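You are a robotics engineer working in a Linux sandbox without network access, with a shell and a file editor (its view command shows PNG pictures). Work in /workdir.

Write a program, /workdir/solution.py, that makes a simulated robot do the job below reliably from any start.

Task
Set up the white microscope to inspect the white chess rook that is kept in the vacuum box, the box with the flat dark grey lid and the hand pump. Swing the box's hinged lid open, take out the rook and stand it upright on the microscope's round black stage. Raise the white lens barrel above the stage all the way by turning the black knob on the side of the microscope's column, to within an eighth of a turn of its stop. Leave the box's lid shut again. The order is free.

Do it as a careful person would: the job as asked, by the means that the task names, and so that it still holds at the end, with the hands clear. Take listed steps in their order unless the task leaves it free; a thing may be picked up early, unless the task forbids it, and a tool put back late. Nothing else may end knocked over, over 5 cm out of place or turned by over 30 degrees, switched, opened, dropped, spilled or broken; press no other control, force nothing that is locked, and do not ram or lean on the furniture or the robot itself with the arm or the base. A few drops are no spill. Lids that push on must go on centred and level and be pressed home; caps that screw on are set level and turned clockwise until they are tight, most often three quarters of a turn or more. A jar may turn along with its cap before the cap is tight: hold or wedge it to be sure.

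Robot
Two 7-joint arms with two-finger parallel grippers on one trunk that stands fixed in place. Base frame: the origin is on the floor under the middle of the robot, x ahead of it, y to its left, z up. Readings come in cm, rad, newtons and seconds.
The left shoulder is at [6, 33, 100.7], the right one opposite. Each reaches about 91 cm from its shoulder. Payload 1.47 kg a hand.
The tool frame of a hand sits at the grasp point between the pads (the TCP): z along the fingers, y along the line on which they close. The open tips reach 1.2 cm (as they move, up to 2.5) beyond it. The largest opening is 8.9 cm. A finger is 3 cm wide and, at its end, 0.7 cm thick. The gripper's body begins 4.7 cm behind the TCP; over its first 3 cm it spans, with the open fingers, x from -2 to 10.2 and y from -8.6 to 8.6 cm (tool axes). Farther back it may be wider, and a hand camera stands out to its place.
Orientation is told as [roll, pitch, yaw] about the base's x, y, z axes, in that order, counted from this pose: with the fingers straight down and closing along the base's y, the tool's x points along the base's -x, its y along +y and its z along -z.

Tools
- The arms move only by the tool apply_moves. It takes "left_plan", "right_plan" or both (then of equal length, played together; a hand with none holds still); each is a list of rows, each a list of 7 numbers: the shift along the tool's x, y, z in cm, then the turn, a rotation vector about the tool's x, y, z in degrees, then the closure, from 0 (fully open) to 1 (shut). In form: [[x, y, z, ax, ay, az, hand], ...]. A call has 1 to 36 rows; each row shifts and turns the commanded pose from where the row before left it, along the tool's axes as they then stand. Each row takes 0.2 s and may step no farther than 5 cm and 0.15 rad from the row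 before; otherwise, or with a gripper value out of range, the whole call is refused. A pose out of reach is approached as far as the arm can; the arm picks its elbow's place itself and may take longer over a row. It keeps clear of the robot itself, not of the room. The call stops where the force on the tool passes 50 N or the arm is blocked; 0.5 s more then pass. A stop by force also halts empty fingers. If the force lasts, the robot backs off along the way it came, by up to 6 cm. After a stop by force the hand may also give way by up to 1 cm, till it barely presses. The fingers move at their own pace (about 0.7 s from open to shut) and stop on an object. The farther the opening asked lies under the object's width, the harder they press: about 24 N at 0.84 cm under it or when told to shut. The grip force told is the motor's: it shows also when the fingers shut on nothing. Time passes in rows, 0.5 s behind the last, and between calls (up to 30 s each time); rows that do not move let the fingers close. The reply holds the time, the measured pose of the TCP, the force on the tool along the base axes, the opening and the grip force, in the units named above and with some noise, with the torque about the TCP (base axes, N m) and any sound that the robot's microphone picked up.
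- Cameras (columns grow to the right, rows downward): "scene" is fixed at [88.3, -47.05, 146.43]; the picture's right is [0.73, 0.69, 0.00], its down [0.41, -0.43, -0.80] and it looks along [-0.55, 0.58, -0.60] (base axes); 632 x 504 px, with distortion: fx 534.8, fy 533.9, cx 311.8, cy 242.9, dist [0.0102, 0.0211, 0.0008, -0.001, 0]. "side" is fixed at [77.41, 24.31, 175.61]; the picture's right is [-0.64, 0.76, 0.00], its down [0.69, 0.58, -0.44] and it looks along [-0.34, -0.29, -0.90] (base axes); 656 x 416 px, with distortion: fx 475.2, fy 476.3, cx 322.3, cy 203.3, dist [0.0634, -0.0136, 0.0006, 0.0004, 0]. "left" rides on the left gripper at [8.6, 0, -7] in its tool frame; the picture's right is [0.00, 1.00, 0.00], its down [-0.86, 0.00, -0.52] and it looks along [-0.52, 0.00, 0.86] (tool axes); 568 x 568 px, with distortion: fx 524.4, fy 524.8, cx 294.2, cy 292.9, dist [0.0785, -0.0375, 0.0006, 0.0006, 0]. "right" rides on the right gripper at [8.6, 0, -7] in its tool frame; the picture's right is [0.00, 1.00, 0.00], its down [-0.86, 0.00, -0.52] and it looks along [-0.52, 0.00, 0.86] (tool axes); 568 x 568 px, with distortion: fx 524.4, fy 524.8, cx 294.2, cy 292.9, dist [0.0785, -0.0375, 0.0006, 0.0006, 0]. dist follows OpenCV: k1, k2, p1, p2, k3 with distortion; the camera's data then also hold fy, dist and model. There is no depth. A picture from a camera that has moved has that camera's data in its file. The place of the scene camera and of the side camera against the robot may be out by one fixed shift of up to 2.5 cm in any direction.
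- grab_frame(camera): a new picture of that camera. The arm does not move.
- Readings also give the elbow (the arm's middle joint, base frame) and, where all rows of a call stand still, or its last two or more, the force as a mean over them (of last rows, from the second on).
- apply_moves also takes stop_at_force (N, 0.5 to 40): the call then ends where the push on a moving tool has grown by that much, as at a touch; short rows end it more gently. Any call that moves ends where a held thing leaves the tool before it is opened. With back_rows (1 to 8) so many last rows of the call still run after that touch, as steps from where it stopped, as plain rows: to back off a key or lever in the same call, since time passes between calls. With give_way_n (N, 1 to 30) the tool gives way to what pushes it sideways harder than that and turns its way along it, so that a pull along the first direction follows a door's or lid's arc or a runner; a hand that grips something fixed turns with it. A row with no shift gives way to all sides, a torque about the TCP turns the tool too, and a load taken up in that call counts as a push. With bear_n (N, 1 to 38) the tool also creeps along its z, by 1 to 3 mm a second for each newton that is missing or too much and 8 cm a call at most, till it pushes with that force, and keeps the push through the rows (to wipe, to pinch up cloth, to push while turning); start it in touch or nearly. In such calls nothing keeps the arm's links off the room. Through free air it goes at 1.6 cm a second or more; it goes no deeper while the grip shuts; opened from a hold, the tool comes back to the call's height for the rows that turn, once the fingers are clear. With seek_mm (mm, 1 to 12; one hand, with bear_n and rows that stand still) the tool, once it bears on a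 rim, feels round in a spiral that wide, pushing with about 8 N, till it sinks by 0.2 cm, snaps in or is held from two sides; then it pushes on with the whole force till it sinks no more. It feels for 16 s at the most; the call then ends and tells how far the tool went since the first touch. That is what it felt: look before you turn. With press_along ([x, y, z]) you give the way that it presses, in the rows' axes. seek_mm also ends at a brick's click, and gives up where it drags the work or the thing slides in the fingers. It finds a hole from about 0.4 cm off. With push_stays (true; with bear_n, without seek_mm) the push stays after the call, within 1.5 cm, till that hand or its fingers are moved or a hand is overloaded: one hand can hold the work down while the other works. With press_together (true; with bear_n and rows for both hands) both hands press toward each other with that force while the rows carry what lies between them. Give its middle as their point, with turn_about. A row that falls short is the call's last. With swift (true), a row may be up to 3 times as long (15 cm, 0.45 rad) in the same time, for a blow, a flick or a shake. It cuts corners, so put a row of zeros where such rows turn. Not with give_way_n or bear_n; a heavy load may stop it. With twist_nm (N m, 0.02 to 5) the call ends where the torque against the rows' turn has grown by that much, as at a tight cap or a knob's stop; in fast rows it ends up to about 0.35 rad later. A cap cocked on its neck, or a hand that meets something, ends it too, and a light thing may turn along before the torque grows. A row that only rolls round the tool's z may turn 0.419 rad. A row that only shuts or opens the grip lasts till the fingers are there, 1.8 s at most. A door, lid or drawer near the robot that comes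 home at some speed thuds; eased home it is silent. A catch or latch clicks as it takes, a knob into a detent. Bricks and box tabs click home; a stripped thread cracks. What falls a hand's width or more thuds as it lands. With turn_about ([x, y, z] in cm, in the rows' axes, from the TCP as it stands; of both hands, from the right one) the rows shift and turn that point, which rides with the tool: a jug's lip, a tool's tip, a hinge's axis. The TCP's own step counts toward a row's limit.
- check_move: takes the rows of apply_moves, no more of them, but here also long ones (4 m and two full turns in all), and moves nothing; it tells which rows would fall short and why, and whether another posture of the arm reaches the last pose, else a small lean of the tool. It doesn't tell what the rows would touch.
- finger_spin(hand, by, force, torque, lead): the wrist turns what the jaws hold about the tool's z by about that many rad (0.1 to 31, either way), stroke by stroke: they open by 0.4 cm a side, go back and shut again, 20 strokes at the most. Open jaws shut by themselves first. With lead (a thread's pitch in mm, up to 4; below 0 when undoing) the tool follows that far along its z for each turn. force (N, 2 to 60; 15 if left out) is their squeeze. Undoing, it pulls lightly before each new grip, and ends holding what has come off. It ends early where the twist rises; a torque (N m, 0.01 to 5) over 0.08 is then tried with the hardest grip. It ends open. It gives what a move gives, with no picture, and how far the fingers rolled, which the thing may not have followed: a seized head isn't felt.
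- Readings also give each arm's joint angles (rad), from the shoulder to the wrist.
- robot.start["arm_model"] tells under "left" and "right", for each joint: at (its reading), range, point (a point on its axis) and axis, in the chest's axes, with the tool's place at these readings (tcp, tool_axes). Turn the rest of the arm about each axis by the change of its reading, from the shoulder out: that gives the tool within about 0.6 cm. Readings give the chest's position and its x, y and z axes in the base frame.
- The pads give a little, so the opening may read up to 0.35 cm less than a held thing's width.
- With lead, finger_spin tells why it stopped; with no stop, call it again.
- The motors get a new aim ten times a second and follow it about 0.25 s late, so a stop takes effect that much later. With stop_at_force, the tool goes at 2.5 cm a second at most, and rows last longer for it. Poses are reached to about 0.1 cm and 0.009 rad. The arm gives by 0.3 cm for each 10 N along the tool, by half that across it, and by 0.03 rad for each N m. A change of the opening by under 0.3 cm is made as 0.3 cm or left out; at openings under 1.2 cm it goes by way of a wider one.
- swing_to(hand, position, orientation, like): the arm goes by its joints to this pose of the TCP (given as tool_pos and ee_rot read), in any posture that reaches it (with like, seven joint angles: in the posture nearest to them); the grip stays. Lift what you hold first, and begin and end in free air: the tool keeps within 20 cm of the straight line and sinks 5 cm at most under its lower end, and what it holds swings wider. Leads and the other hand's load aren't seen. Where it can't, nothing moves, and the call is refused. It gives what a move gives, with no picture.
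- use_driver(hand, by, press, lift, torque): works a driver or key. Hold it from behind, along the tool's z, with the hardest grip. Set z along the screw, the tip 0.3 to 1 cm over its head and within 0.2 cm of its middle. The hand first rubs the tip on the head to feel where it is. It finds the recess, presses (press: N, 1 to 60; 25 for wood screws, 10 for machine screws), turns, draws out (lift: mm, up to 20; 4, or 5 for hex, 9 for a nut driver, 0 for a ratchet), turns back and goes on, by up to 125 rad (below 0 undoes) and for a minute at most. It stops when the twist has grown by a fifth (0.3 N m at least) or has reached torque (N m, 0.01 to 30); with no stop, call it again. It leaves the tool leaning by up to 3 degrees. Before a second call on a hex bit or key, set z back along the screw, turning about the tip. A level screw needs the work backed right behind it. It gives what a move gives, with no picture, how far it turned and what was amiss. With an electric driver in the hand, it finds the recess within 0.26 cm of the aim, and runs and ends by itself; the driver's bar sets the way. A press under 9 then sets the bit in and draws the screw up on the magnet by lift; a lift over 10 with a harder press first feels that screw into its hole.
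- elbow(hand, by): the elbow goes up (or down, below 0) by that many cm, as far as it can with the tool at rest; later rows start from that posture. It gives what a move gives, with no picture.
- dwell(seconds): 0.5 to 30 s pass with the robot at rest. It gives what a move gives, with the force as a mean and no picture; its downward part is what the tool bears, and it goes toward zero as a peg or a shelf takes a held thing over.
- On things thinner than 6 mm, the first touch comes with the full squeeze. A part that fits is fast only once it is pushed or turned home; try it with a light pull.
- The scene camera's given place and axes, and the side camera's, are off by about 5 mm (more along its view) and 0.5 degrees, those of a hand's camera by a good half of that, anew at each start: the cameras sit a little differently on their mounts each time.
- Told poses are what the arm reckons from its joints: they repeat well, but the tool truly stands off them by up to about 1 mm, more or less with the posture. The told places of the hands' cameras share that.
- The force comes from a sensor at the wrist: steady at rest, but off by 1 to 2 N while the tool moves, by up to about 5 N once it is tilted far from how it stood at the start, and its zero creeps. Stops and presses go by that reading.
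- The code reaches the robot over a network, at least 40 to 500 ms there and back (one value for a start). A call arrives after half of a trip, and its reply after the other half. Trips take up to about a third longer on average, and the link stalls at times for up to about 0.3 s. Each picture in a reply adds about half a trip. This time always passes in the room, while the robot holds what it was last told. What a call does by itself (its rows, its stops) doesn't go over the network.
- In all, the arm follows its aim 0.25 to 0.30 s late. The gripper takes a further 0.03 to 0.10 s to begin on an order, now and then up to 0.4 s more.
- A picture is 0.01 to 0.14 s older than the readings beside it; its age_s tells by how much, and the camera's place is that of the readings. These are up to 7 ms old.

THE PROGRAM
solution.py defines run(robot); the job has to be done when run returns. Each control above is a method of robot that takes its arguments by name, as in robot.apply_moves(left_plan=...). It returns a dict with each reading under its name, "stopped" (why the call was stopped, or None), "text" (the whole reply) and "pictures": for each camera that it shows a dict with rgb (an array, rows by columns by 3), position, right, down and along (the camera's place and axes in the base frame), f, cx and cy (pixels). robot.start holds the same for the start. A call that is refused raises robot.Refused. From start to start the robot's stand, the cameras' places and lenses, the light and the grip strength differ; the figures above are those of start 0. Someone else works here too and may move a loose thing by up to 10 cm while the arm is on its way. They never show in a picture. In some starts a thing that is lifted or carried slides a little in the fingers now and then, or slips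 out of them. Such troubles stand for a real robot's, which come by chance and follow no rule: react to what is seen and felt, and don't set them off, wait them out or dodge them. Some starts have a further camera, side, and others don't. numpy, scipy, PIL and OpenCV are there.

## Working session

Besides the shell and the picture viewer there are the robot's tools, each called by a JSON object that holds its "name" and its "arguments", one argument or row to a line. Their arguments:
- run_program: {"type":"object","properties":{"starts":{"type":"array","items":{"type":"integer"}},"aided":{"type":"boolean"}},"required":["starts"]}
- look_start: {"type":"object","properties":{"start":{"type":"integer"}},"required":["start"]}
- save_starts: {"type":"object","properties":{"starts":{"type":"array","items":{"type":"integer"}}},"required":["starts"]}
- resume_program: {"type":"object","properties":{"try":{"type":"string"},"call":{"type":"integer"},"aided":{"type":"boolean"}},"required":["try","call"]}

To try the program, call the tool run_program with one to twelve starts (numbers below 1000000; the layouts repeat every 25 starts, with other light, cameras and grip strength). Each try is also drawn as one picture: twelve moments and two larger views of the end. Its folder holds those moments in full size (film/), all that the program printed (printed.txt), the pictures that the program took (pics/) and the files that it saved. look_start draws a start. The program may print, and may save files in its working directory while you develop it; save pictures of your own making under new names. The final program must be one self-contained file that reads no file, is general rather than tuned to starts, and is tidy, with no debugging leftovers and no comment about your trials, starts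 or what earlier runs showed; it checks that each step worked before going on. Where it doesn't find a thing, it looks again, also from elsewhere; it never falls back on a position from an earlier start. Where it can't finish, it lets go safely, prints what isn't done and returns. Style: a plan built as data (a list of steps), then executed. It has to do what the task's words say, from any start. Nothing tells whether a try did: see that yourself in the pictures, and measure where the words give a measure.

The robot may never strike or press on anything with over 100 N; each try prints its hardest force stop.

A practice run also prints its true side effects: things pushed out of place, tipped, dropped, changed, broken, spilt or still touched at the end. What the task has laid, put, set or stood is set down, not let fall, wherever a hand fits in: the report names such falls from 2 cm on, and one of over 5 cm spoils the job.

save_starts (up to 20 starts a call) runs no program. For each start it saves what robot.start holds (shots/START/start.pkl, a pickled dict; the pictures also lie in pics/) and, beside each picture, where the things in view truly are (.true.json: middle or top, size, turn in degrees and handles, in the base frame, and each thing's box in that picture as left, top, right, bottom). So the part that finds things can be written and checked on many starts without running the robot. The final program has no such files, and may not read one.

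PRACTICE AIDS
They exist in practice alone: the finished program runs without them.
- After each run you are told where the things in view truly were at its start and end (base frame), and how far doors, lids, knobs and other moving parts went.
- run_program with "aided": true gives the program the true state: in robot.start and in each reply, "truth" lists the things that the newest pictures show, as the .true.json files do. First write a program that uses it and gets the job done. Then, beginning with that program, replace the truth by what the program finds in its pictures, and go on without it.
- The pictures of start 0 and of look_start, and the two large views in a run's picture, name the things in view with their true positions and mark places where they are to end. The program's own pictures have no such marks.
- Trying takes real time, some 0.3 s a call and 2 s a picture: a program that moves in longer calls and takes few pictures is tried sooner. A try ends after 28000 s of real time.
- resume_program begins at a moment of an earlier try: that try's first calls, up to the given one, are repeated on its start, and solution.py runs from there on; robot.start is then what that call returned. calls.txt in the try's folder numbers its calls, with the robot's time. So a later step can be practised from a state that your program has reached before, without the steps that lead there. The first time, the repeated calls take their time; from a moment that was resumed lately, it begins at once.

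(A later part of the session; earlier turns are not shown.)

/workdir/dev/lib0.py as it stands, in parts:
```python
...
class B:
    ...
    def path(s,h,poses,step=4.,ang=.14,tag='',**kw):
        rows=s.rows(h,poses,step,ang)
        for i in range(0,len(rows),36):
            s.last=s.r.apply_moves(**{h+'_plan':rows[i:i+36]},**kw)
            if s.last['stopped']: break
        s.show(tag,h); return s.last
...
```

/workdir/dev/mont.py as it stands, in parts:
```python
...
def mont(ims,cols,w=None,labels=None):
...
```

{"name": "run_program", "arguments": {
  "starts": [1050,1151,1252,1353,1454,1555]
}}

```text
start 1050: the program ran to its end; ended at 242 s after 128 calls; force stops 0; side effects: none; picture: runs/029_start1050/film.png
truly, at the start (base frame, cm): vacuum box lid middle [63.8, -17.5, 84.7], turned to -0.0 degrees (shut 0.0, open 100.0); resin rook middle [64.0, -17.5, 78.2], turned -90.0 degrees; microscope stage top [52.5, 30.0, 77.0], turned -90.0 degrees; microscope focus knob middle [63.0, 25.3, 89.0], turned to 300.0 degrees (shut 0.0, open 300.0); microscope head middle [54.2, 30.0, 88.6], slid to 3.6 (shut 0.0, open 3.7); microscope power switch middle [44.9, 22.8, 78.3], turned to -24.0 degrees (shut -24.0, open 24.0)
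truly, at the end (base frame, cm): vacuum box lid middle [63.8, -17.5, 84.7], turned to -0.0 degrees (shut 0.0, open 100.0); resin rook middle [52.5, 29.6, 79.6], turned -51.0 degrees; microscope stage top [52.4, 29.9, 77.0], turned -90.0 degrees; microscope focus knob middle [62.9, 25.2, 89.0], turned to 2.0 degrees (shut 0.0, open 300.0); microscope head middle [54.1, 29.9, 92.2], slid to 0.02 (shut 0.0, open 3.7); microscope middle [53.9, 29.9, 92.7], turned -90.0 degrees; microscope power switch middle [44.8, 22.8, 78.3], turned to -24.0 degrees (shut -24.0, open 24.0); microscope cord middle [70.4, 20.7, 74.9]; microscope plug middle [80.0, 22.0, 75.3], turned -90.0 degrees; insert press power switch middle [88.4, 2.2, 79.5], turned to -24.0 degrees (shut -24.0, open 24.0); white test lead middle [70.1, 37.4, 74.3]; insert press handle middle [95.3, 9.0, 95.7], slid to -0.0 (shut 0.0, open 6.2); green test lead middle [77.1, 37.4, 74.3]; vacuum box middle [64.0, -21.0, 80.5], turned -90.0 degrees; insert press middle [96.0, 9.0, 88.5], turned -90.0 degrees
truly, parts that move: vacuum box lid turns from 0 (shut) to 100 (open) degrees: -0 at the start, -0 to 97.9 on the way, -0 at the end; microscope focus knob turns from 0 (shut) to 300 (open) degrees: 300 at the start, 1.9 to 300 on the way, 2 at the end; microscope head slides from 0 (shut) to 37 (open) mm: 36 at the start, 0.2 to 36 on the way, 0.2 at the end; microscope power switch turns from -24 (shut) to 24 (open) degrees: -24 at the start, -24 to -24 on the way, -24 at the end; insert press power switch turns from -24 (shut) to 24 (open) degrees: -24 at the start, -24 to -24 on the way, -24 at the end; insert press handle slides from 0 (shut) to 62 (open) mm: -0 at the start, -0 to -0 on the way, -0 at the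 end; white lead first plug latch tab turns from 0 (shut) to 7 (open) degrees: -0 at the start, -0 to -0 on the way, -0 at the end; white lead second plug latch tab turns from 0 (shut) to 7 (open) degrees: -0 at the start, -0 to -0 on the way, -0 at the end
Done: the barrel is up, the rook stands on the stage and the lid is shut.

start 1151: the program ran to its end; ended at 259 s after 124 calls; force stops 0; side effects: none; picture: runs/029_start1151/film.png
truly, at the start (base frame, cm): vacuum box lid middle [58.8, -27.5, 84.7], turned to -0.0 degrees (shut 0.0, open 100.0); resin rook middle [59.0, -27.5, 78.2], turned -90.0 degrees; microscope stage top [47.5, 20.0, 77.0], turned -90.0 degrees; microscope focus knob middle [58.0, 15.3, 89.0], turned to 300.0 degrees (shut 0.0, open 300.0)
truly, at the end (base frame, cm): vacuum box lid middle [58.8, -27.5, 84.7], turned to -0.0 degrees (shut 0.0, open 100.0); resin rook middle [47.7, 20.0, 79.6], turned -30.0 degrees; microscope stage top [47.5, 20.0, 77.0], turned -90.0 degrees; microscope focus knob middle [58.0, 15.3, 89.0], turned to 1.7 degrees (shut 0.0, open 300.0); microscope head middle [49.2, 20.0, 92.2], slid to 0.02 (shut 0.0, open 3.7); microscope middle [49.0, 20.0, 92.7], turned -90.0 degrees; microscope power switch middle [39.9, 12.8, 78.3], turned to -24.0 degrees (shut -24.0, open 24.0); microscope cord middle [65.4, 10.8, 74.9]; microscope plug middle [75.0, 12.0, 75.3], turned -90.0 degrees; insert press power switch middle [83.4, -7.8, 79.5], turned to -24.0 degrees (shut -24.0, open 24.0); white test lead middle [65.1, 27.4, 74.3]; insert press handle middle [90.3, -1.0, 95.7], slid to -0.0 (shut 0.0, open 6.2); green test lead middle [72.1, 27.4, 74.3]; vacuum box middle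 [59.0, -31.0, 80.5], turned -90.0 degrees; insert press middle [91.0, -1.0, 88.5], turned -90.0 degrees
truly, parts that move: vacuum box lid turns from 0 (shut) to 100 (open) degrees: -0 at the start, -0 to 99.4 on the way, -0 at the end; microscope focus knob turns from 0 (shut) to 300 (open) degrees: 300 at the start, 1.7 to 300 on the way, 1.7 at the end; microscope head slides from 0 (shut) to 37 (open) mm: 36 at the start, 0.2 to 36 on the way, 0.2 at the end; microscope power switch turns from -24 (shut) to 24 (open) degrees: -24 at the start, -24 to -24 on the way, -24 at the end; insert press power switch turns from -24 (shut) to 24 (open) degrees: -24 at the start, -24 to -24 on the way, -24 at the end; insert press handle slides from 0 (shut) to 62 (open) mm: -0 at the start, -0 to -0 on the way, -0 at the end; white lead first plug latch tab turns from 0 (shut) to 7 (open) degrees: -0 at the start, -0 to -0 on the way, -0 at the end; white lead second plug latch tab turns from 0 (shut) to 7 (open) degrees: -0 at the start, -0 to -0 on the way, -0 at the end
Done: the barrel is up, the rook stands on the stage and the lid is shut.

start 1252: the program ran to its end; ended at 325 s after 142 calls; force stops 0; side effects: none; picture: runs/029_start1252/film.png
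truly, at the start (base frame, cm): vacuum box lid middle [58.8, -27.5, 84.7], turned to -0.0 degrees (shut 0.0, open 100.0); resin rook middle [59.0, -27.5, 78.2], turned -90.0 degrees; microscope stage top [47.5, 20.0, 77.0], turned -90.0 degrees; microscope focus knob middle [58.0, 15.3, 89.0], turned to 300.0 degrees (shut 0.0, open 300.0); microscope head middle [49.2, 20.0, 88.6], slid to 3.6 (shut 0.0, open 3.7); microscope middle [49.0, 20.0, 92.7], turned -90.0 degrees; microscope power switch middle [39.9, 12.8, 78.3], turned to -24.0 degrees (shut -24.0, open 24.0)
truly, at the end (base frame, cm): vacuum box lid middle [58.8, -27.5, 84.7], turned to -0.0 degrees (shut 0.0, open 100.0); resin rook middle [47.6, 20.0, 79.6], turned -30.0 degrees; microscope stage top [47.6, 20.0, 77.0], turned -90.0 degrees; microscope focus knob middle [58.1, 15.4, 89.0], turned to 2.1 degrees (shut 0.0, open 300.0); microscope head middle [49.3, 20.0, 92.2], slid to 0.02 (shut 0.0, open 3.7); microscope middle [49.1, 20.0, 92.7], turned -90.0 degrees; microscope cord middle [65.4, 10.9, 74.9]; microscope power switch middle [40.0, 12.8, 78.3], turned to -24.0 degrees (shut -24.0, open 24.0); microscope plug middle [75.0, 12.0, 75.3], turned -90.0 degrees; insert press power switch middle [83.4, -7.8, 79.5], turned to -24.0 degrees (shut -24.0, open 24.0); white test lead middle [65.1, 27.4, 74.3]; insert press handle middle [90.3, -1.0, 95.7], slid to -0.0 (shut 0.0, open 6.2); green test lead middle [72.1, 27.4, 74.3]; vacuum box middle [59.0, -31.0, 80.5], turned -90.0 degrees; insert press middle [91.0, -1.0, 88.5], turned -90.0 degrees; white lead first plug middle [67.2, 39.8, 74.6], turned 0.0 degrees
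truly, parts that move: vacuum box lid turns from 0 (shut) to 100 (open) degrees: -0 at the start, -0 to 100 on the way, -0 at the end; microscope focus knob turns from 0 (shut) to 300 (open) degrees: 300 at the start, 2 to 300 on the way, 2.1 at the end; microscope head slides from 0 (shut) to 37 (open) mm: 36 at the start, 0.2 to 36 on the way, 0.2 at the end; microscope power switch turns from -24 (shut) to 24 (open) degrees: -24 at the start, -24 to -24 on the way, -24 at the end; insert press power switch turns from -24 (shut) to 24 (open) degrees: -24 at the start, -24 to -24 on the way, -24 at the end; insert press handle slides from 0 (shut) to 62 (open) mm: -0 at the start, -0 to -0 on the way, -0 at the end; white lead first plug latch tab turns from 0 (shut) to 7 (open) degrees: -0 at the start, -0 to -0 on the way, -0 at the end; white lead second plug latch tab turns from 0 (shut) to 7 (open) degrees: -0 at the start, -0 to -0 on the way, -0 at the end
Could not set the rook on the bench: the hand did not get where it should (stopped (right hand): the held thing left the tool; the commanded pose is now the measured one).
Done: the barrel is up, the rook stands on the stage and the lid is shut.

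start 1353: the program ran to its end; ended at 347 s after 174 calls; force stops 0; side effects: none; picture: runs/029_start1353/film.png
truly, at the start (base frame, cm): vacuum box lid middle [63.8, -17.5, 84.7], turned to -0.0 degrees (shut 0.0, open 100.0); resin rook middle [64.0, -17.5, 78.2], turned -90.0 degrees; microscope stage top [52.5, 30.0, 77.0], turned -90.0 degrees; microscope focus knob middle [63.0, 25.3, 89.0], turned to 300.0 degrees (shut 0.0, open 300.0); microscope head middle [54.2, 30.0, 88.6], slid to 3.6 (shut 0.0, open 3.7); microscope power switch middle [44.9, 22.8, 78.3], turned to -24.0 degrees (shut -24.0, open 24.0)
truly, at the end (base frame, cm): vacuum box lid middle [63.8, -17.5, 84.7], turned to -0.0 degrees (shut 0.0, open 100.0); resin rook middle [52.5, 29.9, 79.6], turned 60.0 degrees; microscope stage top [52.5, 30.0, 77.0], turned -90.0 degrees; microscope focus knob middle [63.0, 25.3, 89.0], turned to 2.5 degrees (shut 0.0, open 300.0); microscope head middle [54.2, 30.0, 92.2], slid to 0.03 (shut 0.0, open 3.7); microscope middle [54.0, 30.0, 92.7], turned -90.0 degrees; microscope power switch middle [44.9, 22.8, 78.3], turned to -24.0 degrees (shut -24.0, open 24.0); microscope cord middle [70.4, 20.8, 74.9]; microscope plug middle [80.0, 22.0, 75.3], turned -90.0 degrees; insert press power switch middle [88.4, 2.2, 79.5], turned to -24.0 degrees (shut -24.0, open 24.0); white test lead middle [70.1, 37.4, 74.3]; insert press handle middle [95.3, 9.0, 95.7], slid to -0.0 (shut 0.0, open 6.2); green test lead middle [77.1, 37.4, 74.3]; vacuum box middle [64.0, -21.0, 80.5], turned -90.0 degrees; insert press middle [96.0, 9.0, 88.5], turned -90.0 degrees; white lead first plug middle [72.2, 49.8, 74.6], turned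 0.0 degrees
truly, parts that move: vacuum box lid turns from 0 (shut) to 100 (open) degrees: -0 at the start, -0 to 99.4 on the way, -0 at the end; microscope focus knob turns from 0 (shut) to 300 (open) degrees: 300 at the start, 2.4 to 300 on the way, 2.5 at the end; microscope head slides from 0 (shut) to 37 (open) mm: 36 at the start, 0.3 to 36 on the way, 0.3 at the end; microscope power switch turns from -24 (shut) to 24 (open) degrees: -24 at the start, -24 to -24 on the way, -24 at the end; insert press power switch turns from -24 (shut) to 24 (open) degrees: -24 at the start, -24 to -24 on the way, -24 at the end; insert press handle slides from 0 (shut) to 62 (open) mm: -0 at the start, -0 to -0 on the way, -0 at the end; white lead first plug latch tab turns from 0 (shut) to 7 (open) degrees: -0 at the start, -0 to -0 on the way, -0 at the end; white lead second plug latch tab turns from 0 (shut) to 7 (open) degrees: -0 at the start, -0 to -0 on the way, -0 at the end
Could not set the rook on the bench: the rook has left the fingers.
Could not set the rook on the bench: the hand did not get where it should (stopped (right hand): the held thing left the tool; the commanded pose is now the measured one).
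Done: the barrel is up, the rook stands on the stage and the lid is shut.

start 1454: the program ran to its end; ended at 244 s after 124 calls; force stops 0; side effects: none; picture: runs/029_start1454/film.png
truly, at the start (base frame, cm): vacuum box lid middle [58.8, -27.5, 84.7], turned to -0.0 degrees (shut 0.0, open 100.0); resin rook middle [59.0, -27.5, 78.2], turned -90.0 degrees; microscope stage top [47.5, 20.0, 77.0], turned -90.0 degrees; microscope focus knob middle [58.0, 15.3, 89.0], turned to 300.0 degrees (shut 0.0, open 300.0); microscope head middle [49.2, 20.0, 88.6], slid to 3.6 (shut 0.0, open 3.7); microscope middle [49.0, 20.0, 92.7], turned -90.0 degrees; microscope power switch middle [39.9, 12.8, 78.3], turned to -24.0 degrees (shut -24.0, open 24.0)
truly, at the end (base frame, cm): vacuum box lid middle [58.8, -27.5, 84.7], turned to -0.0 degrees (shut 0.0, open 100.0); resin rook middle [47.6, 19.8, 79.6], turned -16.0 degrees; microscope stage top [47.5, 20.0, 77.0], turned -90.0 degrees; microscope focus knob middle [58.0, 15.3, 89.0], turned to 3.5 degrees (shut 0.0, open 300.0); microscope head middle [49.2, 20.0, 92.2], slid to 0.04 (shut 0.0, open 3.7); microscope middle [49.0, 20.0, 92.7], turned -90.0 degrees; microscope power switch middle [39.9, 12.8, 78.3], turned to -24.0 degrees (shut -24.0, open 24.0); microscope cord middle [65.4, 10.8, 74.9]; microscope plug middle [75.0, 12.0, 75.3], turned -90.0 degrees; insert press power switch middle [83.4, -7.8, 79.5], turned to -24.0 degrees (shut -24.0, open 24.0); white test lead middle [65.1, 27.4, 74.3]; insert press handle middle [90.3, -1.0, 95.7], slid to -0.0 (shut 0.0, open 6.2); green test lead middle [72.1, 27.4, 74.3]; vacuum box middle [59.0, -31.0, 80.5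], turned -90.0 degrees; insert press middle [91.0, -1.0, 88.5], turned -90.0 degrees; white lead first plug middle [67.2, 39.8, 74.6], turned 0.0 degrees
truly, parts that move: vacuum box lid turns from 0 (shut) to 100 (open) degrees: -0 at the start, -0 to 99.4 on the way, -0 at the end; microscope focus knob turns from 0 (shut) to 300 (open) degrees: 300 at the start, 3.5 to 300 on the way, 3.5 at the end; microscope head slides from 0 (shut) to 37 (open) mm: 36 at the start, 0.4 to 36 on the way, 0.4 at the end; microscope power switch turns from -24 (shut) to 24 (open) degrees: -24 at the start, -24 to -24 on the way, -24 at the end; insert press power switch turns from -24 (shut) to 24 (open) degrees: -24 at the start, -24 to -24 on the way, -24 at the end; insert press handle slides from 0 (shut) to 62 (open) mm: -0 at the start, -0 to -0 on the way, -0 at the end; white lead first plug latch tab turns from 0 (shut) to 7 (open) degrees: -0 at the start, -0 to -0 on the way, -0 at the end; white lead second plug latch tab turns from 0 (shut) to 7 (open) degrees: -0 at the start, -0 to -0 on the way, -0 at the end
Done: the barrel is up, the rook stands on the stage and the lid is shut.

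start 1555: the program ran to its end; ended at 241 s after 124 calls; force stops 0; side effects: none; picture: runs/029_start1555/film.png
truly, at the start (base frame, cm): vacuum box lid middle [58.8, -27.5, 84.7], turned to -0.0 degrees (shut 0.0, open 100.0); resin rook middle [59.0, -27.5, 78.2], turned -90.0 degrees; microscope stage top [47.5, 20.0, 77.0], turned -90.0 degrees; microscope focus knob middle [58.0, 15.3, 89.0], turned to 300.0 degrees (shut 0.0, open 300.0); microscope head middle [49.2, 20.0, 88.6], slid to 3.6 (shut 0.0, open 3.7); microscope middle [49.0, 20.0, 92.7], turned -90.0 degrees; microscope power switch middle [39.9, 12.8, 78.3], turned to -24.0 degrees (shut -24.0, open 24.0)
truly, at the end (base frame, cm): vacuum box lid middle [58.8, -27.5, 84.7], turned to -0.0 degrees (shut 0.0, open 100.0); resin rook middle [47.6, 20.1, 79.6], turned -29.0 degrees; microscope stage top [47.5, 20.0, 77.0], turned -90.0 degrees; microscope focus knob middle [58.1, 15.3, 89.0], turned to 2.1 degrees (shut 0.0, open 300.0); microscope head middle [49.3, 20.0, 92.2], slid to 0.03 (shut 0.0, open 3.7); microscope middle [49.0, 20.0, 92.7], turned -90.0 degrees; microscope cord middle [65.4, 10.8, 74.9]; microscope power switch middle [40.0, 12.8, 78.3], turned to -24.0 degrees (shut -24.0, open 24.0); microscope plug middle [75.0, 12.0, 75.3], turned -90.0 degrees; insert press power switch middle [83.4, -7.8, 79.5], turned to -24.0 degrees (shut -24.0, open 24.0); white test lead middle [65.1, 27.4, 74.3]; insert press handle middle [90.3, -1.0, 95.7], slid to -0.0 (shut 0.0, open 6.2); green test lead middle [72.1, 27.4, 74.3]; vacuum box middle [59.0, -31.0, 80.5], turned -90.0 degrees; insert press middle [91.0, -1.0, 88.5], turned -90.0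 degrees; white lead first plug middle [67.2, 39.8, 74.6], turned 0.0 degrees
truly, parts that move: vacuum box lid turns from 0 (shut) to 100 (open) degrees: -0 at the start, -0 to 99.5 on the way, -0 at the end; microscope focus knob turns from 0 (shut) to 300 (open) degrees: 300 at the start, 2 to 300 on the way, 2.1 at the end; microscope head slides from 0 (shut) to 37 (open) mm: 36 at the start, 0.2 to 36 on the way, 0.3 at the end; microscope power switch turns from -24 (shut) to 24 (open) degrees: -24 at the start, -24 to -24 on the way, -24 at the end; insert press power switch turns from -24 (shut) to 24 (open) degrees: -24 at the start, -24 to -24 on the way, -24 at the end; insert press handle slides from 0 (shut) to 62 (open) mm: -0 at the start, -0 to -0 on the way, -0 at the end; white lead first plug latch tab turns from 0 (shut) to 7 (open) degrees: -0 at the start, -0 to -0 on the way, -0 at the end; white lead second plug latch tab turns from 0 (shut) to 7 (open) degrees: -0 at the start, -0 to -0 on the way, -0 at the end
Done: the barrel is up, the rook stands on the stage and the lid is shut.
```

```bash
cd /workdir; md5sum solution.py; cat > dev/ends.py <<'E'
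import sys,glob,cv2
sys.path.insert(0,'/workdir/dev'); from mont import mont
ds=sorted(sum((glob.glob(f'/workdir/runs/{a}*') for a in sys.argv[1:]),[]))
ims=[cv2.imread(sorted(glob.glob(d+'/pics/*_right.png'))[-1])[40:500,60:520] for d in ds]
cv2.imwrite('/workdir/view/a.png',mont(ims,6 if len(ims)>4 else 4,260,[d.split('start')[-1] for d in ds]))
E
python dev/ends.py 026 029
```

```text
7cb6305384a65bc33cf128d60e5610a6  solution.py
```

View /workdir/view/a.png

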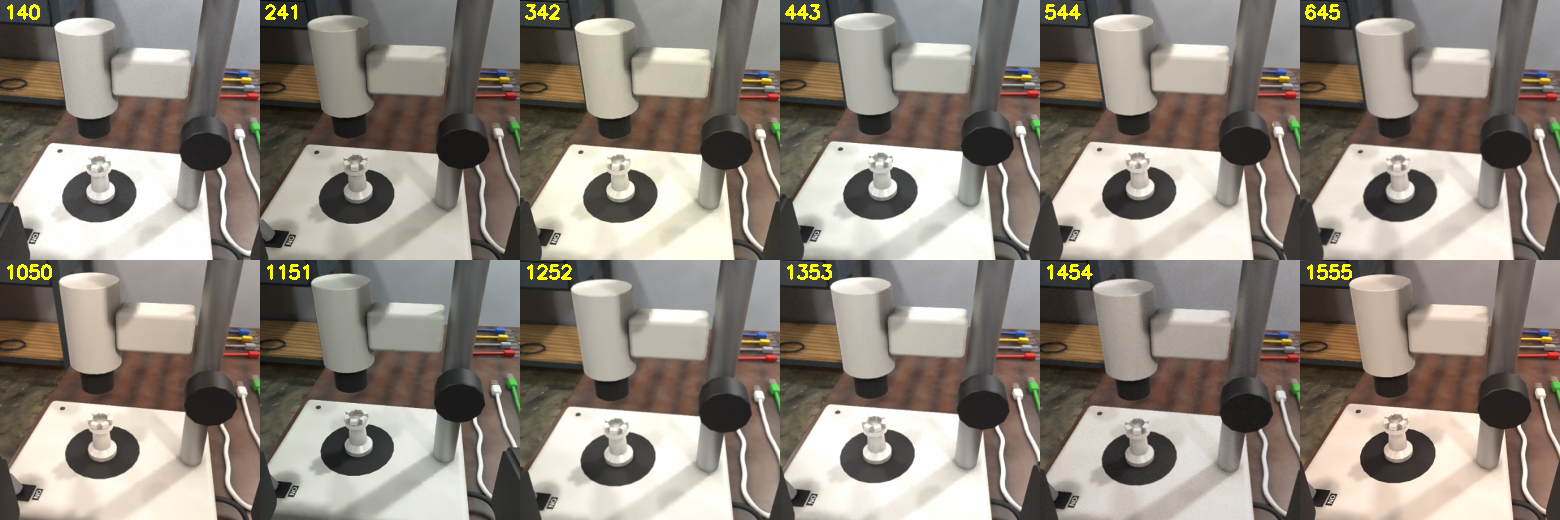

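```bash
cd /workdir; md5sum solution.py /tmp/clean_v2.py; wc -l solution.py; ls
```

```text
7cb6305384a65bc33cf128d60e5610a6  solution.py
7cb6305384a65bc33cf128d60e5610a6  /tmp/clean_v2.py
1336 solution.py
__pycache__
dev
pics
runs
shots
solution.py
src
start0
view
```

{"name": "run_program", "arguments": {
  "starts": [1656,1757,1858,1959,2060,2161]
}}

```text
start 1656: the program ran to its end; ended at 270 s after 128 calls; force stops 0; side effects: none; picture: runs/030_start1656/film.png
truly, at the start (base frame, cm): vacuum box lid middle [63.8, -17.5, 84.7], turned to -0.0 degrees (shut 0.0, open 100.0); resin rook middle [64.0, -17.5, 78.2], turned -90.0 degrees; microscope stage top [52.5, 30.0, 77.0], turned -90.0 degrees; microscope focus knob middle [63.0, 25.3, 89.0], turned to 300.0 degrees (shut 0.0, open 300.0); microscope head middle [54.2, 30.0, 88.6], slid to 3.6 (shut 0.0, open 3.7); microscope power switch middle [44.9, 22.8, 78.3], turned to -24.0 degrees (shut -24.0, open 24.0)
truly, at the end (base frame, cm): vacuum box lid middle [63.8, -17.5, 84.7], turned to -0.0 degrees (shut 0.0, open 100.0); resin rook middle [52.5, 29.9, 79.6], turned -57.0 degrees; microscope stage top [52.5, 30.0, 77.0], turned -90.0 degrees; microscope focus knob middle [63.0, 25.3, 89.0], turned to 2.8 degrees (shut 0.0, open 300.0); microscope head middle [54.2, 30.0, 92.2], slid to 0.03 (shut 0.0, open 3.7); microscope middle [54.0, 30.0, 92.7], turned -90.0 degrees; microscope power switch middle [44.9, 22.8, 78.3], turned to -24.0 degrees (shut -24.0, open 24.0); microscope cord middle [70.4, 20.8, 74.9]; microscope plug middle [80.0, 22.0, 75.3], turned -90.0 degrees; insert press power switch middle [88.4, 2.2, 79.5], turned to -24.0 degrees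 (shut -24.0, open 24.0); white test lead middle [70.1, 37.4, 74.3]; insert press handle middle [95.3, 9.0, 95.7], slid to -0.0 (shut 0.0, open 6.2); green test lead middle [77.1, 37.4, 74.3]; vacuum box middle [64.0, -21.0, 80.5], turned -90.0 degrees; insert press middle [96.0, 9.0, 88.5], turned -90.0 degrees; white lead first plug middle [72.2, 49.8, 74.6], turned 0.0 degrees
truly, parts that move: vacuum box lid turns from 0 (shut) to 100 (open) degrees: -0 at the start, -0 to 98.4 on the way, -0 at the end; microscope focus knob turns from 0 (shut) to 300 (open) degrees: 300 at the start, 2.7 to 300 on the way, 2.8 at the end; microscope head slides from 0 (shut) to 37 (open) mm: 36 at the start, 0.3 to 36 on the way, 0.3 at the end; microscope power switch turns from -24 (shut) to 24 (open) degrees: -24 at the start, -24 to -24 on the way, -24 at the end; insert press power switch turns from -24 (shut) to 24 (open) degrees: -24 at the start, -24 to -24 on the way, -24 at the end; insert press handle slides from 0 (shut) to 62 (open) mm: -0 at the start, -0 to -0 on the way, -0 at the end; white lead first plug latch tab turns from 0 (shut) to 7 (open) degrees: -0 at the start, -0 to -0 on the way, -0 at the end; white lead second plug latch tab turns from 0 (shut) to 7 (open) degrees: -0 at the start, -0 to -0 on the way, -0 at the end
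Done: the barrel is up, the rook stands on the stage and the lid is shut.

start 1757: the program ran to its end; ended at 245 s after 125 calls; force stops 0; side effects: none; picture: runs/030_start1757/film.png
truly, at the start (base frame, cm): vacuum box lid middle [63.8, -22.5, 84.7], turned to -0.0 degrees (shut 0.0, open 100.0); resin rook middle [64.0, -22.5, 78.2], turned -90.0 degrees; microscope stage top [52.5, 25.0, 77.0], turned -90.0 degrees; microscope focus knob middle [63.0, 20.3, 89.0], turned to 300.0 degrees (shut 0.0, open 300.0)
truly, at the end (base frame, cm): vacuum box lid middle [63.8, -22.5, 84.7], turned to -0.0 degrees (shut 0.0, open 100.0); resin rook middle [52.6, 25.0, 79.6], turned -30.0 degrees; microscope stage top [52.5, 25.0, 77.0], turned -90.0 degrees; microscope focus knob middle [63.0, 20.3, 89.0], turned to 3.1 degrees (shut 0.0, open 300.0); microscope head middle [54.2, 25.0, 92.2], slid to 0.04 (shut 0.0, open 3.7); microscope middle [54.0, 25.0, 92.7], turned -90.0 degrees; microscope power switch middle [45.0, 17.8, 78.3], turned to -24.0 degrees (shut -24.0, open 24.0); microscope cord middle [70.4, 15.8, 74.9]; microscope plug middle [80.0, 17.0, 75.3], turned -90.0 degrees; insert press power switch middle [88.4, -2.8, 79.5], turned to -24.0 degrees (shut -24.0, open 24.0); white test lead middle [70.1, 32.4, 74.3]; insert press handle middle [95.3, 4.0, 95.7], slid to -0.0 (shut 0.0, open 6.2); green test lead middle [77.1, 32.4, 74.3]; vacuum box middle [64.0, -26.0, 80.5], turned -90.0 degrees; insert press middle [96.0, 4.0, 88.5], turned -90.0 degrees; white lead first plug middle [72.2, 44.8, 74.6], turned 0.0 degrees
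truly, parts that move: vacuum box lid turns from 0 (shut) to 100 (open) degrees: -0 at the start, -0 to 99.3 on the way, -0 at the end; microscope focus knob turns from 0 (shut) to 300 (open) degrees: 300 at the start, 3 to 300 on the way, 3.1 at the end; microscope head slides from 0 (shut) to 37 (open) mm: 36 at the start, 0.4 to 36 on the way, 0.4 at the end; microscope power switch turns from -24 (shut) to 24 (open) degrees: -24 at the start, -24 to -24 on the way, -24 at the end; insert press power switch turns from -24 (shut) to 24 (open) degrees: -24 at the start, -24 to -24 on the way, -24 at the end; insert press handle slides from 0 (shut) to 62 (open) mm: -0 at the start, -0 to -0 on the way, -0 at the end; white lead first plug latch tab turns from 0 (shut) to 7 (open) degrees: -0 at the start, -0 to -0 on the way, -0 at the end; white lead second plug latch tab turns from 0 (shut) to 7 (open) degrees: -0 at the start, -0 to -0 on the way, -0 at the end
Done: the barrel is up, the rook stands on the stage and the lid is shut.

start 1858: the program ran to its end; ended at 271 s after 124 calls; force stops 0; side effects: none; picture: runs/030_start1858/film.png
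truly, at the start (base frame, cm): vacuum box lid middle [58.8, -22.5, 84.7], turned to -0.0 degrees (shut 0.0, open 100.0); resin rook middle [59.0, -22.5, 78.2], turned -90.0 degrees; microscope stage top [47.5, 25.0, 77.0], turned -90.0 degrees; microscope focus knob middle [58.0, 20.3, 89.0], turned to 300.0 degrees (shut 0.0, open 300.0); microscope head middle [49.2, 25.0, 88.6], slid to 3.6 (shut 0.0, open 3.7)
truly, at the end (base frame, cm): vacuum box lid middle [58.8, -22.5, 84.7], turned to -0.0 degrees (shut 0.0, open 100.0); resin rook middle [47.6, 25.0, 79.6], turned -24.0 degrees; microscope stage top [47.5, 25.0, 77.0], turned -90.0 degrees; microscope focus knob middle [58.0, 20.3, 89.0], turned to 2.9 degrees (shut 0.0, open 300.0); microscope head middle [49.2, 25.0, 92.2], slid to 0.04 (shut 0.0, open 3.7); microscope middle [49.0, 25.0, 92.7], turned -90.0 degrees; microscope power switch middle [40.0, 17.8, 78.3], turned to -24.0 degrees (shut -24.0, open 24.0); microscope cord middle [65.4, 15.9, 74.9]; microscope plug middle [75.0, 17.0, 75.3], turned -90.0 degrees; insert press power switch middle [83.4, -2.8, 79.5], turned to -24.0 degrees (shut -24.0, open 24.0); white test lead middle [65.1, 32.4, 74.3]; insert press handle middle [90.3, 4.0, 95.7], slid to -0.0 (shut 0.0, open 6.2); green test lead middle [72.1, 32.4, 74.3]; vacuum box middle [59.0, -26.0, 80.5], turned -90.0 degrees; insert press middle [91.0, 4.0, 88.5], turned -90.0 degrees; white lead first plug middle [67.2, 44.8, 74.6], turned 0.0 degrees
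truly, parts that move: vacuum box lid turns from 0 (shut) to 100 (open) degrees: -0 at the start, -0 to 99.9 on the way, -0 at the end; microscope focus knob turns from 0 (shut) to 300 (open) degrees: 300 at the start, 2.8 to 300 on the way, 2.9 at the end; microscope head slides from 0 (shut) to 37 (open) mm: 36 at the start, 0.3 to 36 on the way, 0.4 at the end; microscope power switch turns from -24 (shut) to 24 (open) degrees: -24 at the start, -24 to -24 on the way, -24 at the end; insert press power switch turns from -24 (shut) to 24 (open) degrees: -24 at the start, -24 to -24 on the way, -24 at the end; insert press handle slides from 0 (shut) to 62 (open) mm: -0 at the start, -0 to -0 on the way, -0 at the end; white lead first plug latch tab turns from 0 (shut) to 7 (open) degrees: -0 at the start, -0 to -0 on the way, -0 at the end; white lead second plug latch tab turns from 0 (shut) to 7 (open) degrees: -0 at the start, -0 to -0 on the way, -0 at the end
Done: the barrel is up, the rook stands on the stage and the lid is shut.

start 1959: the program ran to its end; ended at 278 s after 148 calls; force stops 0; side effects: none; picture: runs/030_start1959/film.png
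truly, at the start (base frame, cm): vacuum box lid middle [63.8, -22.5, 84.7], turned to -0.0 degrees (shut 0.0, open 100.0); resin rook middle [64.0, -22.5, 78.2], turned -90.0 degrees; microscope stage top [52.5, 25.0, 77.0], turned -90.0 degrees; microscope focus knob middle [63.0, 20.3, 89.0], turned to 300.0 degrees (shut 0.0, open 300.0)
truly, at the end (base frame, cm): vacuum box lid middle [63.8, -22.5, 84.7], turned to -0.0 degrees (shut 0.0, open 100.0); resin rook middle [52.5, 25.1, 79.6], turned 167.0 degrees; microscope stage top [52.5, 25.0, 77.0], turned -90.0 degrees; microscope focus knob middle [63.0, 20.3, 89.0], turned to 2.0 degrees (shut 0.0, open 300.0); microscope head middle [54.2, 25.0, 92.2], slid to 0.02 (shut 0.0, open 3.7); microscope middle [54.0, 25.0, 92.7], turned -90.0 degrees; microscope power switch middle [44.9, 17.8, 78.3], turned to -24.0 degrees (shut -24.0, open 24.0); microscope cord middle [70.4, 15.8, 74.9]; microscope plug middle [80.0, 17.0, 75.3], turned -90.0 degrees; insert press power switch middle [88.4, -2.8, 79.5], turned to -24.0 degrees (shut -24.0, open 24.0); white test lead middle [70.1, 32.4, 74.3]; insert press handle middle [95.3, 4.0, 95.7], slid to -0.0 (shut 0.0, open 6.2); green test lead middle [77.1, 32.4, 74.3]; vacuum box middle [64.0, -26.0, 80.5], turned -90.0 degrees; insert press middle [96.0, 4.0, 88.5], turned -90.0 degrees; white lead first plug middle [72.2, 44.8, 74.6], turned 0.0 degrees
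truly, parts that move: vacuum box lid turns from 0 (shut) to 100 (open) degrees: -0 at the start, -0 to 99 on the way, -0 at the end; microscope focus knob turns from 0 (shut) to 300 (open) degrees: 300 at the start, 1.9 to 300 on the way, 2 at the end; microscope head slides from 0 (shut) to 37 (open) mm: 36 at the start, 0.2 to 36 on the way, 0.2 at the end; microscope power switch turns from -24 (shut) to 24 (open) degrees: -24 at the start, -24 to -24 on the way, -24 at the end; insert press power switch turns from -24 (shut) to 24 (open) degrees: -24 at the start, -24 to -24 on the way, -24 at the end; insert press handle slides from 0 (shut) to 62 (open) mm: -0 at the start, -0 to -0 on the way, -0 at the end; white lead first plug latch tab turns from 0 (shut) to 7 (open) degrees: -0 at the start, -0 to -0 on the way, -0 at the end; white lead second plug latch tab turns from 0 (shut) to 7 (open) degrees: -0 at the start, -0 to -0 on the way, -0 at the end
Could not set the rook on the bench: the rook has left the fingers.
Done: the barrel is up, the rook stands on the stage and the lid is shut.

start 2060: the program ran to its end; ended at 282 s after 125 calls; force stops 0; side effects: none; picture: runs/030_start2060/film.png
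truly, at the start (base frame, cm): vacuum box lid middle [58.8, -27.5, 84.7], turned to -0.0 degrees (shut 0.0, open 100.0); resin rook middle [59.0, -27.5, 78.2], turned -90.0 degrees; microscope stage top [47.5, 20.0, 77.0], turned -90.0 degrees; microscope focus knob middle [58.0, 15.3, 89.0], turned to 300.0 degrees (shut 0.0, open 300.0); microscope head middle [49.2, 20.0, 88.6], slid to 3.6 (shut 0.0, open 3.7)
truly, at the end (base frame, cm): vacuum box lid middle [58.8, -27.5, 84.7], turned to -0.0 degrees (shut 0.0, open 100.0); resin rook middle [47.5, 20.0, 79.6], turned -30.0 degrees; microscope stage top [47.5, 20.0, 77.0], turned -90.0 degrees; microscope focus knob middle [58.0, 15.3, 89.0], turned to 2.8 degrees (shut 0.0, open 300.0); microscope head middle [49.2, 20.0, 92.2], slid to 0.03 (shut 0.0, open 3.7); microscope middle [49.0, 20.0, 92.7], turned -90.0 degrees; microscope power switch middle [40.0, 12.8, 78.3], turned to -24.0 degrees (shut -24.0, open 24.0); microscope cord middle [65.4, 10.8, 74.9]; microscope plug middle [75.0, 12.0, 75.3], turned -90.0 degrees; insert press power switch middle [83.4, -7.8, 79.5], turned to -24.0 degrees (shut -24.0, open 24.0); white test lead middle [65.1, 27.4, 74.3]; insert press handle middle [90.3, -1.0, 95.7], slid to -0.0 (shut 0.0, open 6.2); green test lead middle [72.1, 27.4, 74.3]; vacuum box middle [59.0, -31.0, 80.5], turned -90.0 degrees; insert press middle [91.0, -1.0, 88.5], turned -90.0 degrees; white lead first plug middle [67.2, 39.8, 74.6], turned 0.0 degrees
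truly, parts that move: vacuum box lid turns from 0 (shut) to 100 (open) degrees: -0 at the start, -0 to 99.3 on the way, -0 at the end; microscope focus knob turns from 0 (shut) to 300 (open) degrees: 300 at the start, 2.6 to 300 on the way, 2.8 at the end; microscope head slides from 0 (shut) to 37 (open) mm: 36 at the start, 0.3 to 36 on the way, 0.3 at the end; microscope power switch turns from -24 (shut) to 24 (open) degrees: -24 at the start, -24 to -24 on the way, -24 at the end; insert press power switch turns from -24 (shut) to 24 (open) degrees: -24 at the start, -24 to -24 on the way, -24 at the end; insert press handle slides from 0 (shut) to 62 (open) mm: -0 at the start, -0 to -0 on the way, -0 at the end; white lead first plug latch tab turns from 0 (shut) to 7 (open) degrees: -0 at the start, -0 to -0 on the way, -0 at the end; white lead second plug latch tab turns from 0 (shut) to 7 (open) degrees: -0 at the start, -0 to -0 on the way, -0 at the end
Done: the barrel is up, the rook stands on the stage and the lid is shut.

start 2161: the program ran to its end; ended at 243 s after 124 calls; force stops 0; side effects: none; picture: runs/030_start2161/film.png
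truly, at the start (base frame, cm): vacuum box lid middle [63.8, -22.5, 84.7], turned to -0.0 degrees (shut 0.0, open 100.0); resin rook middle [64.0, -22.5, 78.2], turned -90.0 degrees; microscope stage top [52.5, 25.0, 77.0], turned -90.0 degrees; microscope focus knob middle [63.0, 20.3, 89.0], turned to 300.0 degrees (shut 0.0, open 300.0)
truly, at the end (base frame, cm): vacuum box lid middle [63.8, -22.5, 84.7], turned to -0.0 degrees (shut 0.0, open 100.0); resin rook middle [52.6, 25.2, 79.6], turned -30.0 degrees; microscope stage top [52.5, 25.0, 77.0], turned -90.0 degrees; microscope focus knob middle [63.0, 20.3, 89.0], turned to 2.8 degrees (shut 0.0, open 300.0); microscope head middle [54.2, 25.0, 92.2], slid to 0.03 (shut 0.0, open 3.7); microscope middle [54.0, 25.0, 92.7], turned -90.0 degrees; microscope power switch middle [45.0, 17.8, 78.3], turned to -24.0 degrees (shut -24.0, open 24.0); microscope cord middle [70.4, 15.8, 74.9]; microscope plug middle [80.0, 17.0, 75.3], turned -90.0 degrees; insert press power switch middle [88.4, -2.8, 79.5], turned to -24.0 degrees (shut -24.0, open 24.0); white test lead middle [70.1, 32.4, 74.3]; insert press handle middle [95.3, 4.0, 95.7], slid to -0.0 (shut 0.0, open 6.2); green test lead middle [77.1, 32.4, 74.3]; vacuum box middle [64.0, -26.0, 80.5], turned -90.0 degrees; insert press middle [96.0, 4.0, 88.5], turned -90.0 degrees; white lead first plug middle [72.2, 44.8, 74.6], turned 0.0 degrees
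truly, parts that move: vacuum box lid turns from 0 (shut) to 100 (open) degrees: -0 at the start, -0 to 99.5 on the way, -0 at the end; microscope focus knob turns from 0 (shut) to 300 (open) degrees: 300 at the start, 2.7 to 300 on the way, 2.8 at the end; microscope head slides from 0 (shut) to 37 (open) mm: 36 at the start, 0.3 to 36 on the way, 0.3 at the end; microscope power switch turns from -24 (shut) to 24 (open) degrees: -24 at the start, -24 to -24 on the way, -24 at the end; insert press power switch turns from -24 (shut) to 24 (open) degrees: -24 at the start, -24 to -24 on the way, -24 at the end; insert press handle slides from 0 (shut) to 62 (open) mm: -0 at the start, -0 to -0 on the way, -0 at the end; white lead first plug latch tab turns from 0 (shut) to 7 (open) degrees: -0 at the start, -0 to -0 on the way, -0 at the end; white lead second plug latch tab turns from 0 (shut) to 7 (open) degrees: -0 at the start, -0 to -0 on the way, -0 at the end
Done: the barrel is up, the rook stands on the stage and the lid is shut.
```

```bash
cd /workdir; cat dev/ends.py; python dev/ends.py 030; ls runs/030_start1959; cat runs/030_start1959/printed.txt; grep -n -i -E "left the tool|leaves|thud|stopp" runs/030_start1959/calls.txt | head -20
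```

```text
import sys,glob,cv2
sys.path.insert(0,'/workdir/dev'); from mont import mont
ds=sorted(sum((glob.glob(f'/workdir/runs/{a}*') for a in sys.argv[1:]),[]))
ims=[cv2.imread(sorted(glob.glob(d+'/pics/*_right.png'))[-1])[40:500,60:520] for d in ds]
cv2.imwrite('/workdir/view/a.png',mont(ims,6 if len(ims)>4 else 4,260,[d.split('start')[-1] for d in ds]))
calls.txt
film
film.png
pics
printed.txt
solution.py
Could not set the rook on the bench: the rook has left the fingers.
Done: the barrel is up, the rook stands on the stage and the lid is shut.
```

View /workdir/runs/030_start1959/film.png

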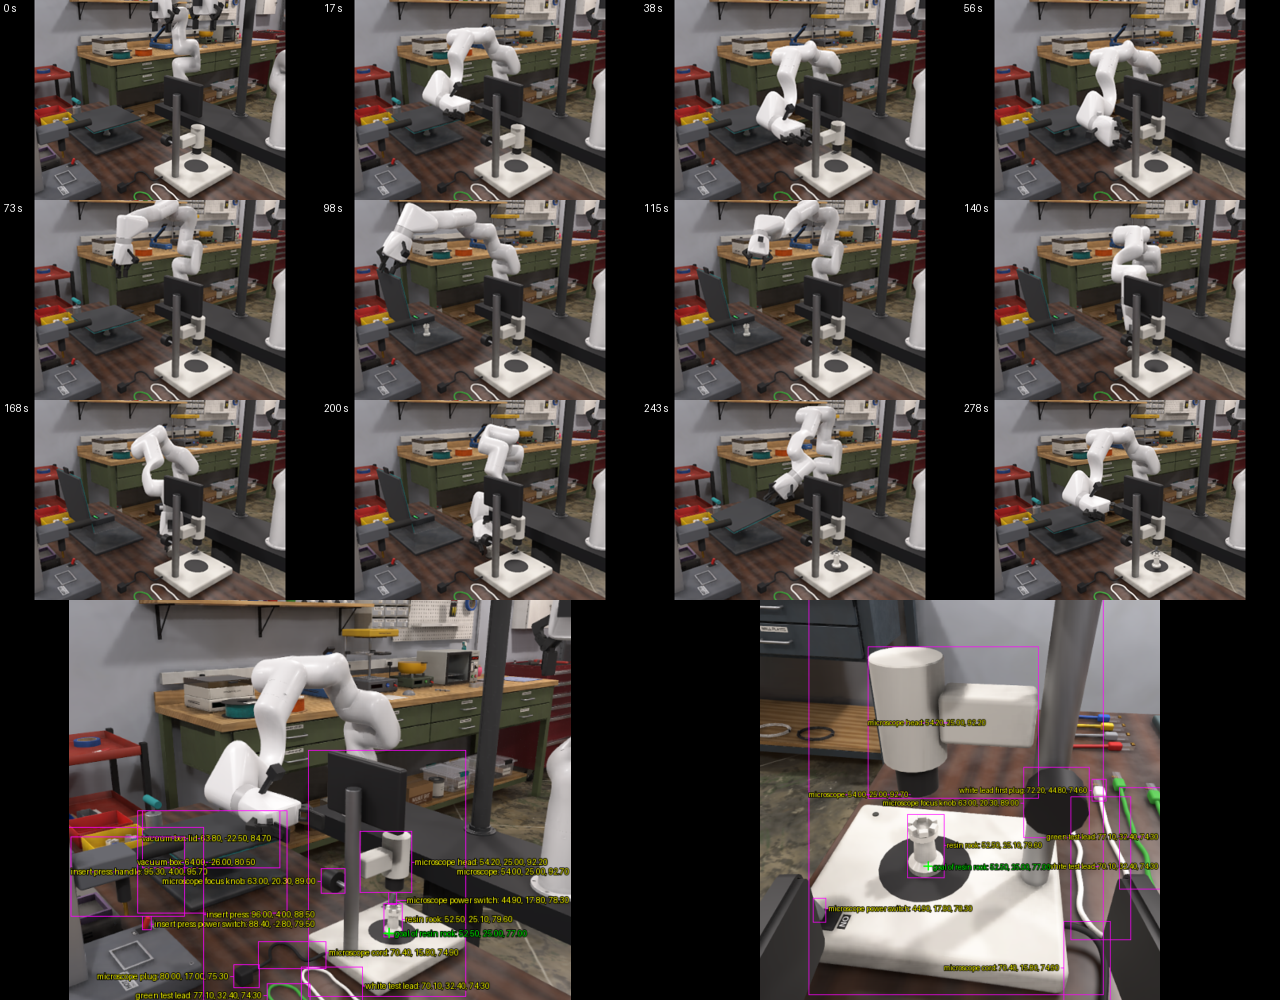

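View /workdir/view/a.png

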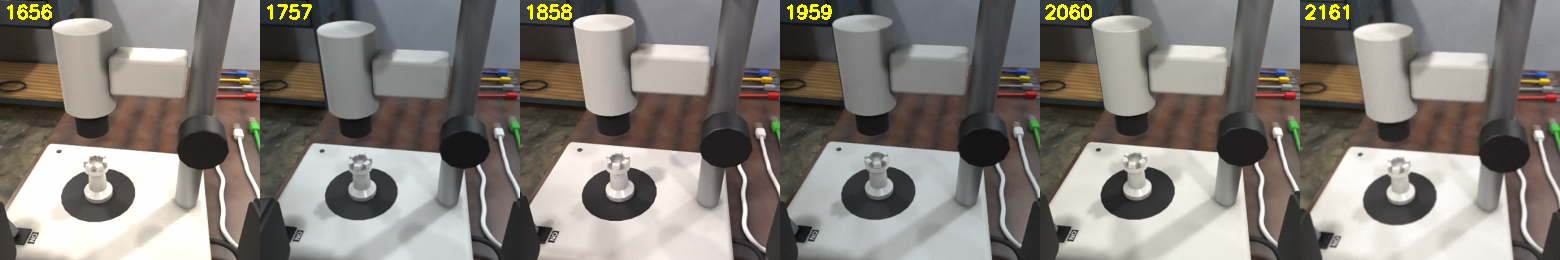

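```bash
cd /workdir; md5sum solution.py runs/029_*/solution.py runs/030_*/solution.py | awk '{print $1}' | sort | uniq -c; for d in runs/029_* runs/030_*; do echo "== $d"; cat $d/printed.txt; done; grep -n -E "open\(|truth|pickle|imwrite|np\.load|np\.save" solution.py | head
```

```text
     13 7cb6305384a65bc33cf128d60e5610a6
== runs/029_start1050
Done: the barrel is up, the rook stands on the stage and the lid is shut.
== runs/029_start1151
Done: the barrel is up, the rook stands on the stage and the lid is shut.
== runs/029_start1252
Could not set the rook on the bench: the hand did not get where it should (stopped (right hand): the held thing left the tool; the commanded pose is now the measured one).
Done: the barrel is up, the rook stands on the stage and the lid is shut.
== runs/029_start1353
Could not set the rook on the bench: the rook has left the fingers.
Could not set the rook on the bench: the hand did not get where it should (stopped (right hand): the held thing left the tool; the commanded pose is now the measured one).
Done: the barrel is up, the rook stands on the stage and the lid is shut.
== runs/029_start1454
Done: the barrel is up, the rook stands on the stage and the lid is shut.
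== runs/029_start1555
Done: the barrel is up, the rook stands on the stage and the lid is shut.
== runs/030_start1656
Done: the barrel is up, the rook stands on the stage and the lid is shut.
== runs/030_start1757
Done: the barrel is up, the rook stands on the stage and the lid is shut.
== runs/030_start1858
Done: the barrel is up, the rook stands on the stage and the lid is shut.
== runs/030_start1959
Could not set the rook on the bench: the rook has left the fingers.
Done: the barrel is up, the rook stands on the stage and the lid is shut.
== runs/030_start2060
Done: the barrel is up, the rook stands on the stage and the lid is shut.
== runs/030_start2161
Done: the barrel is up, the rook stands on the stage and the lid is shut.
1262:    def lid_is_open(self):
1269:        return self.lid_is_open() or (self.rook_last_at is not None and not self.box.contains(self.rook_last_at))
```

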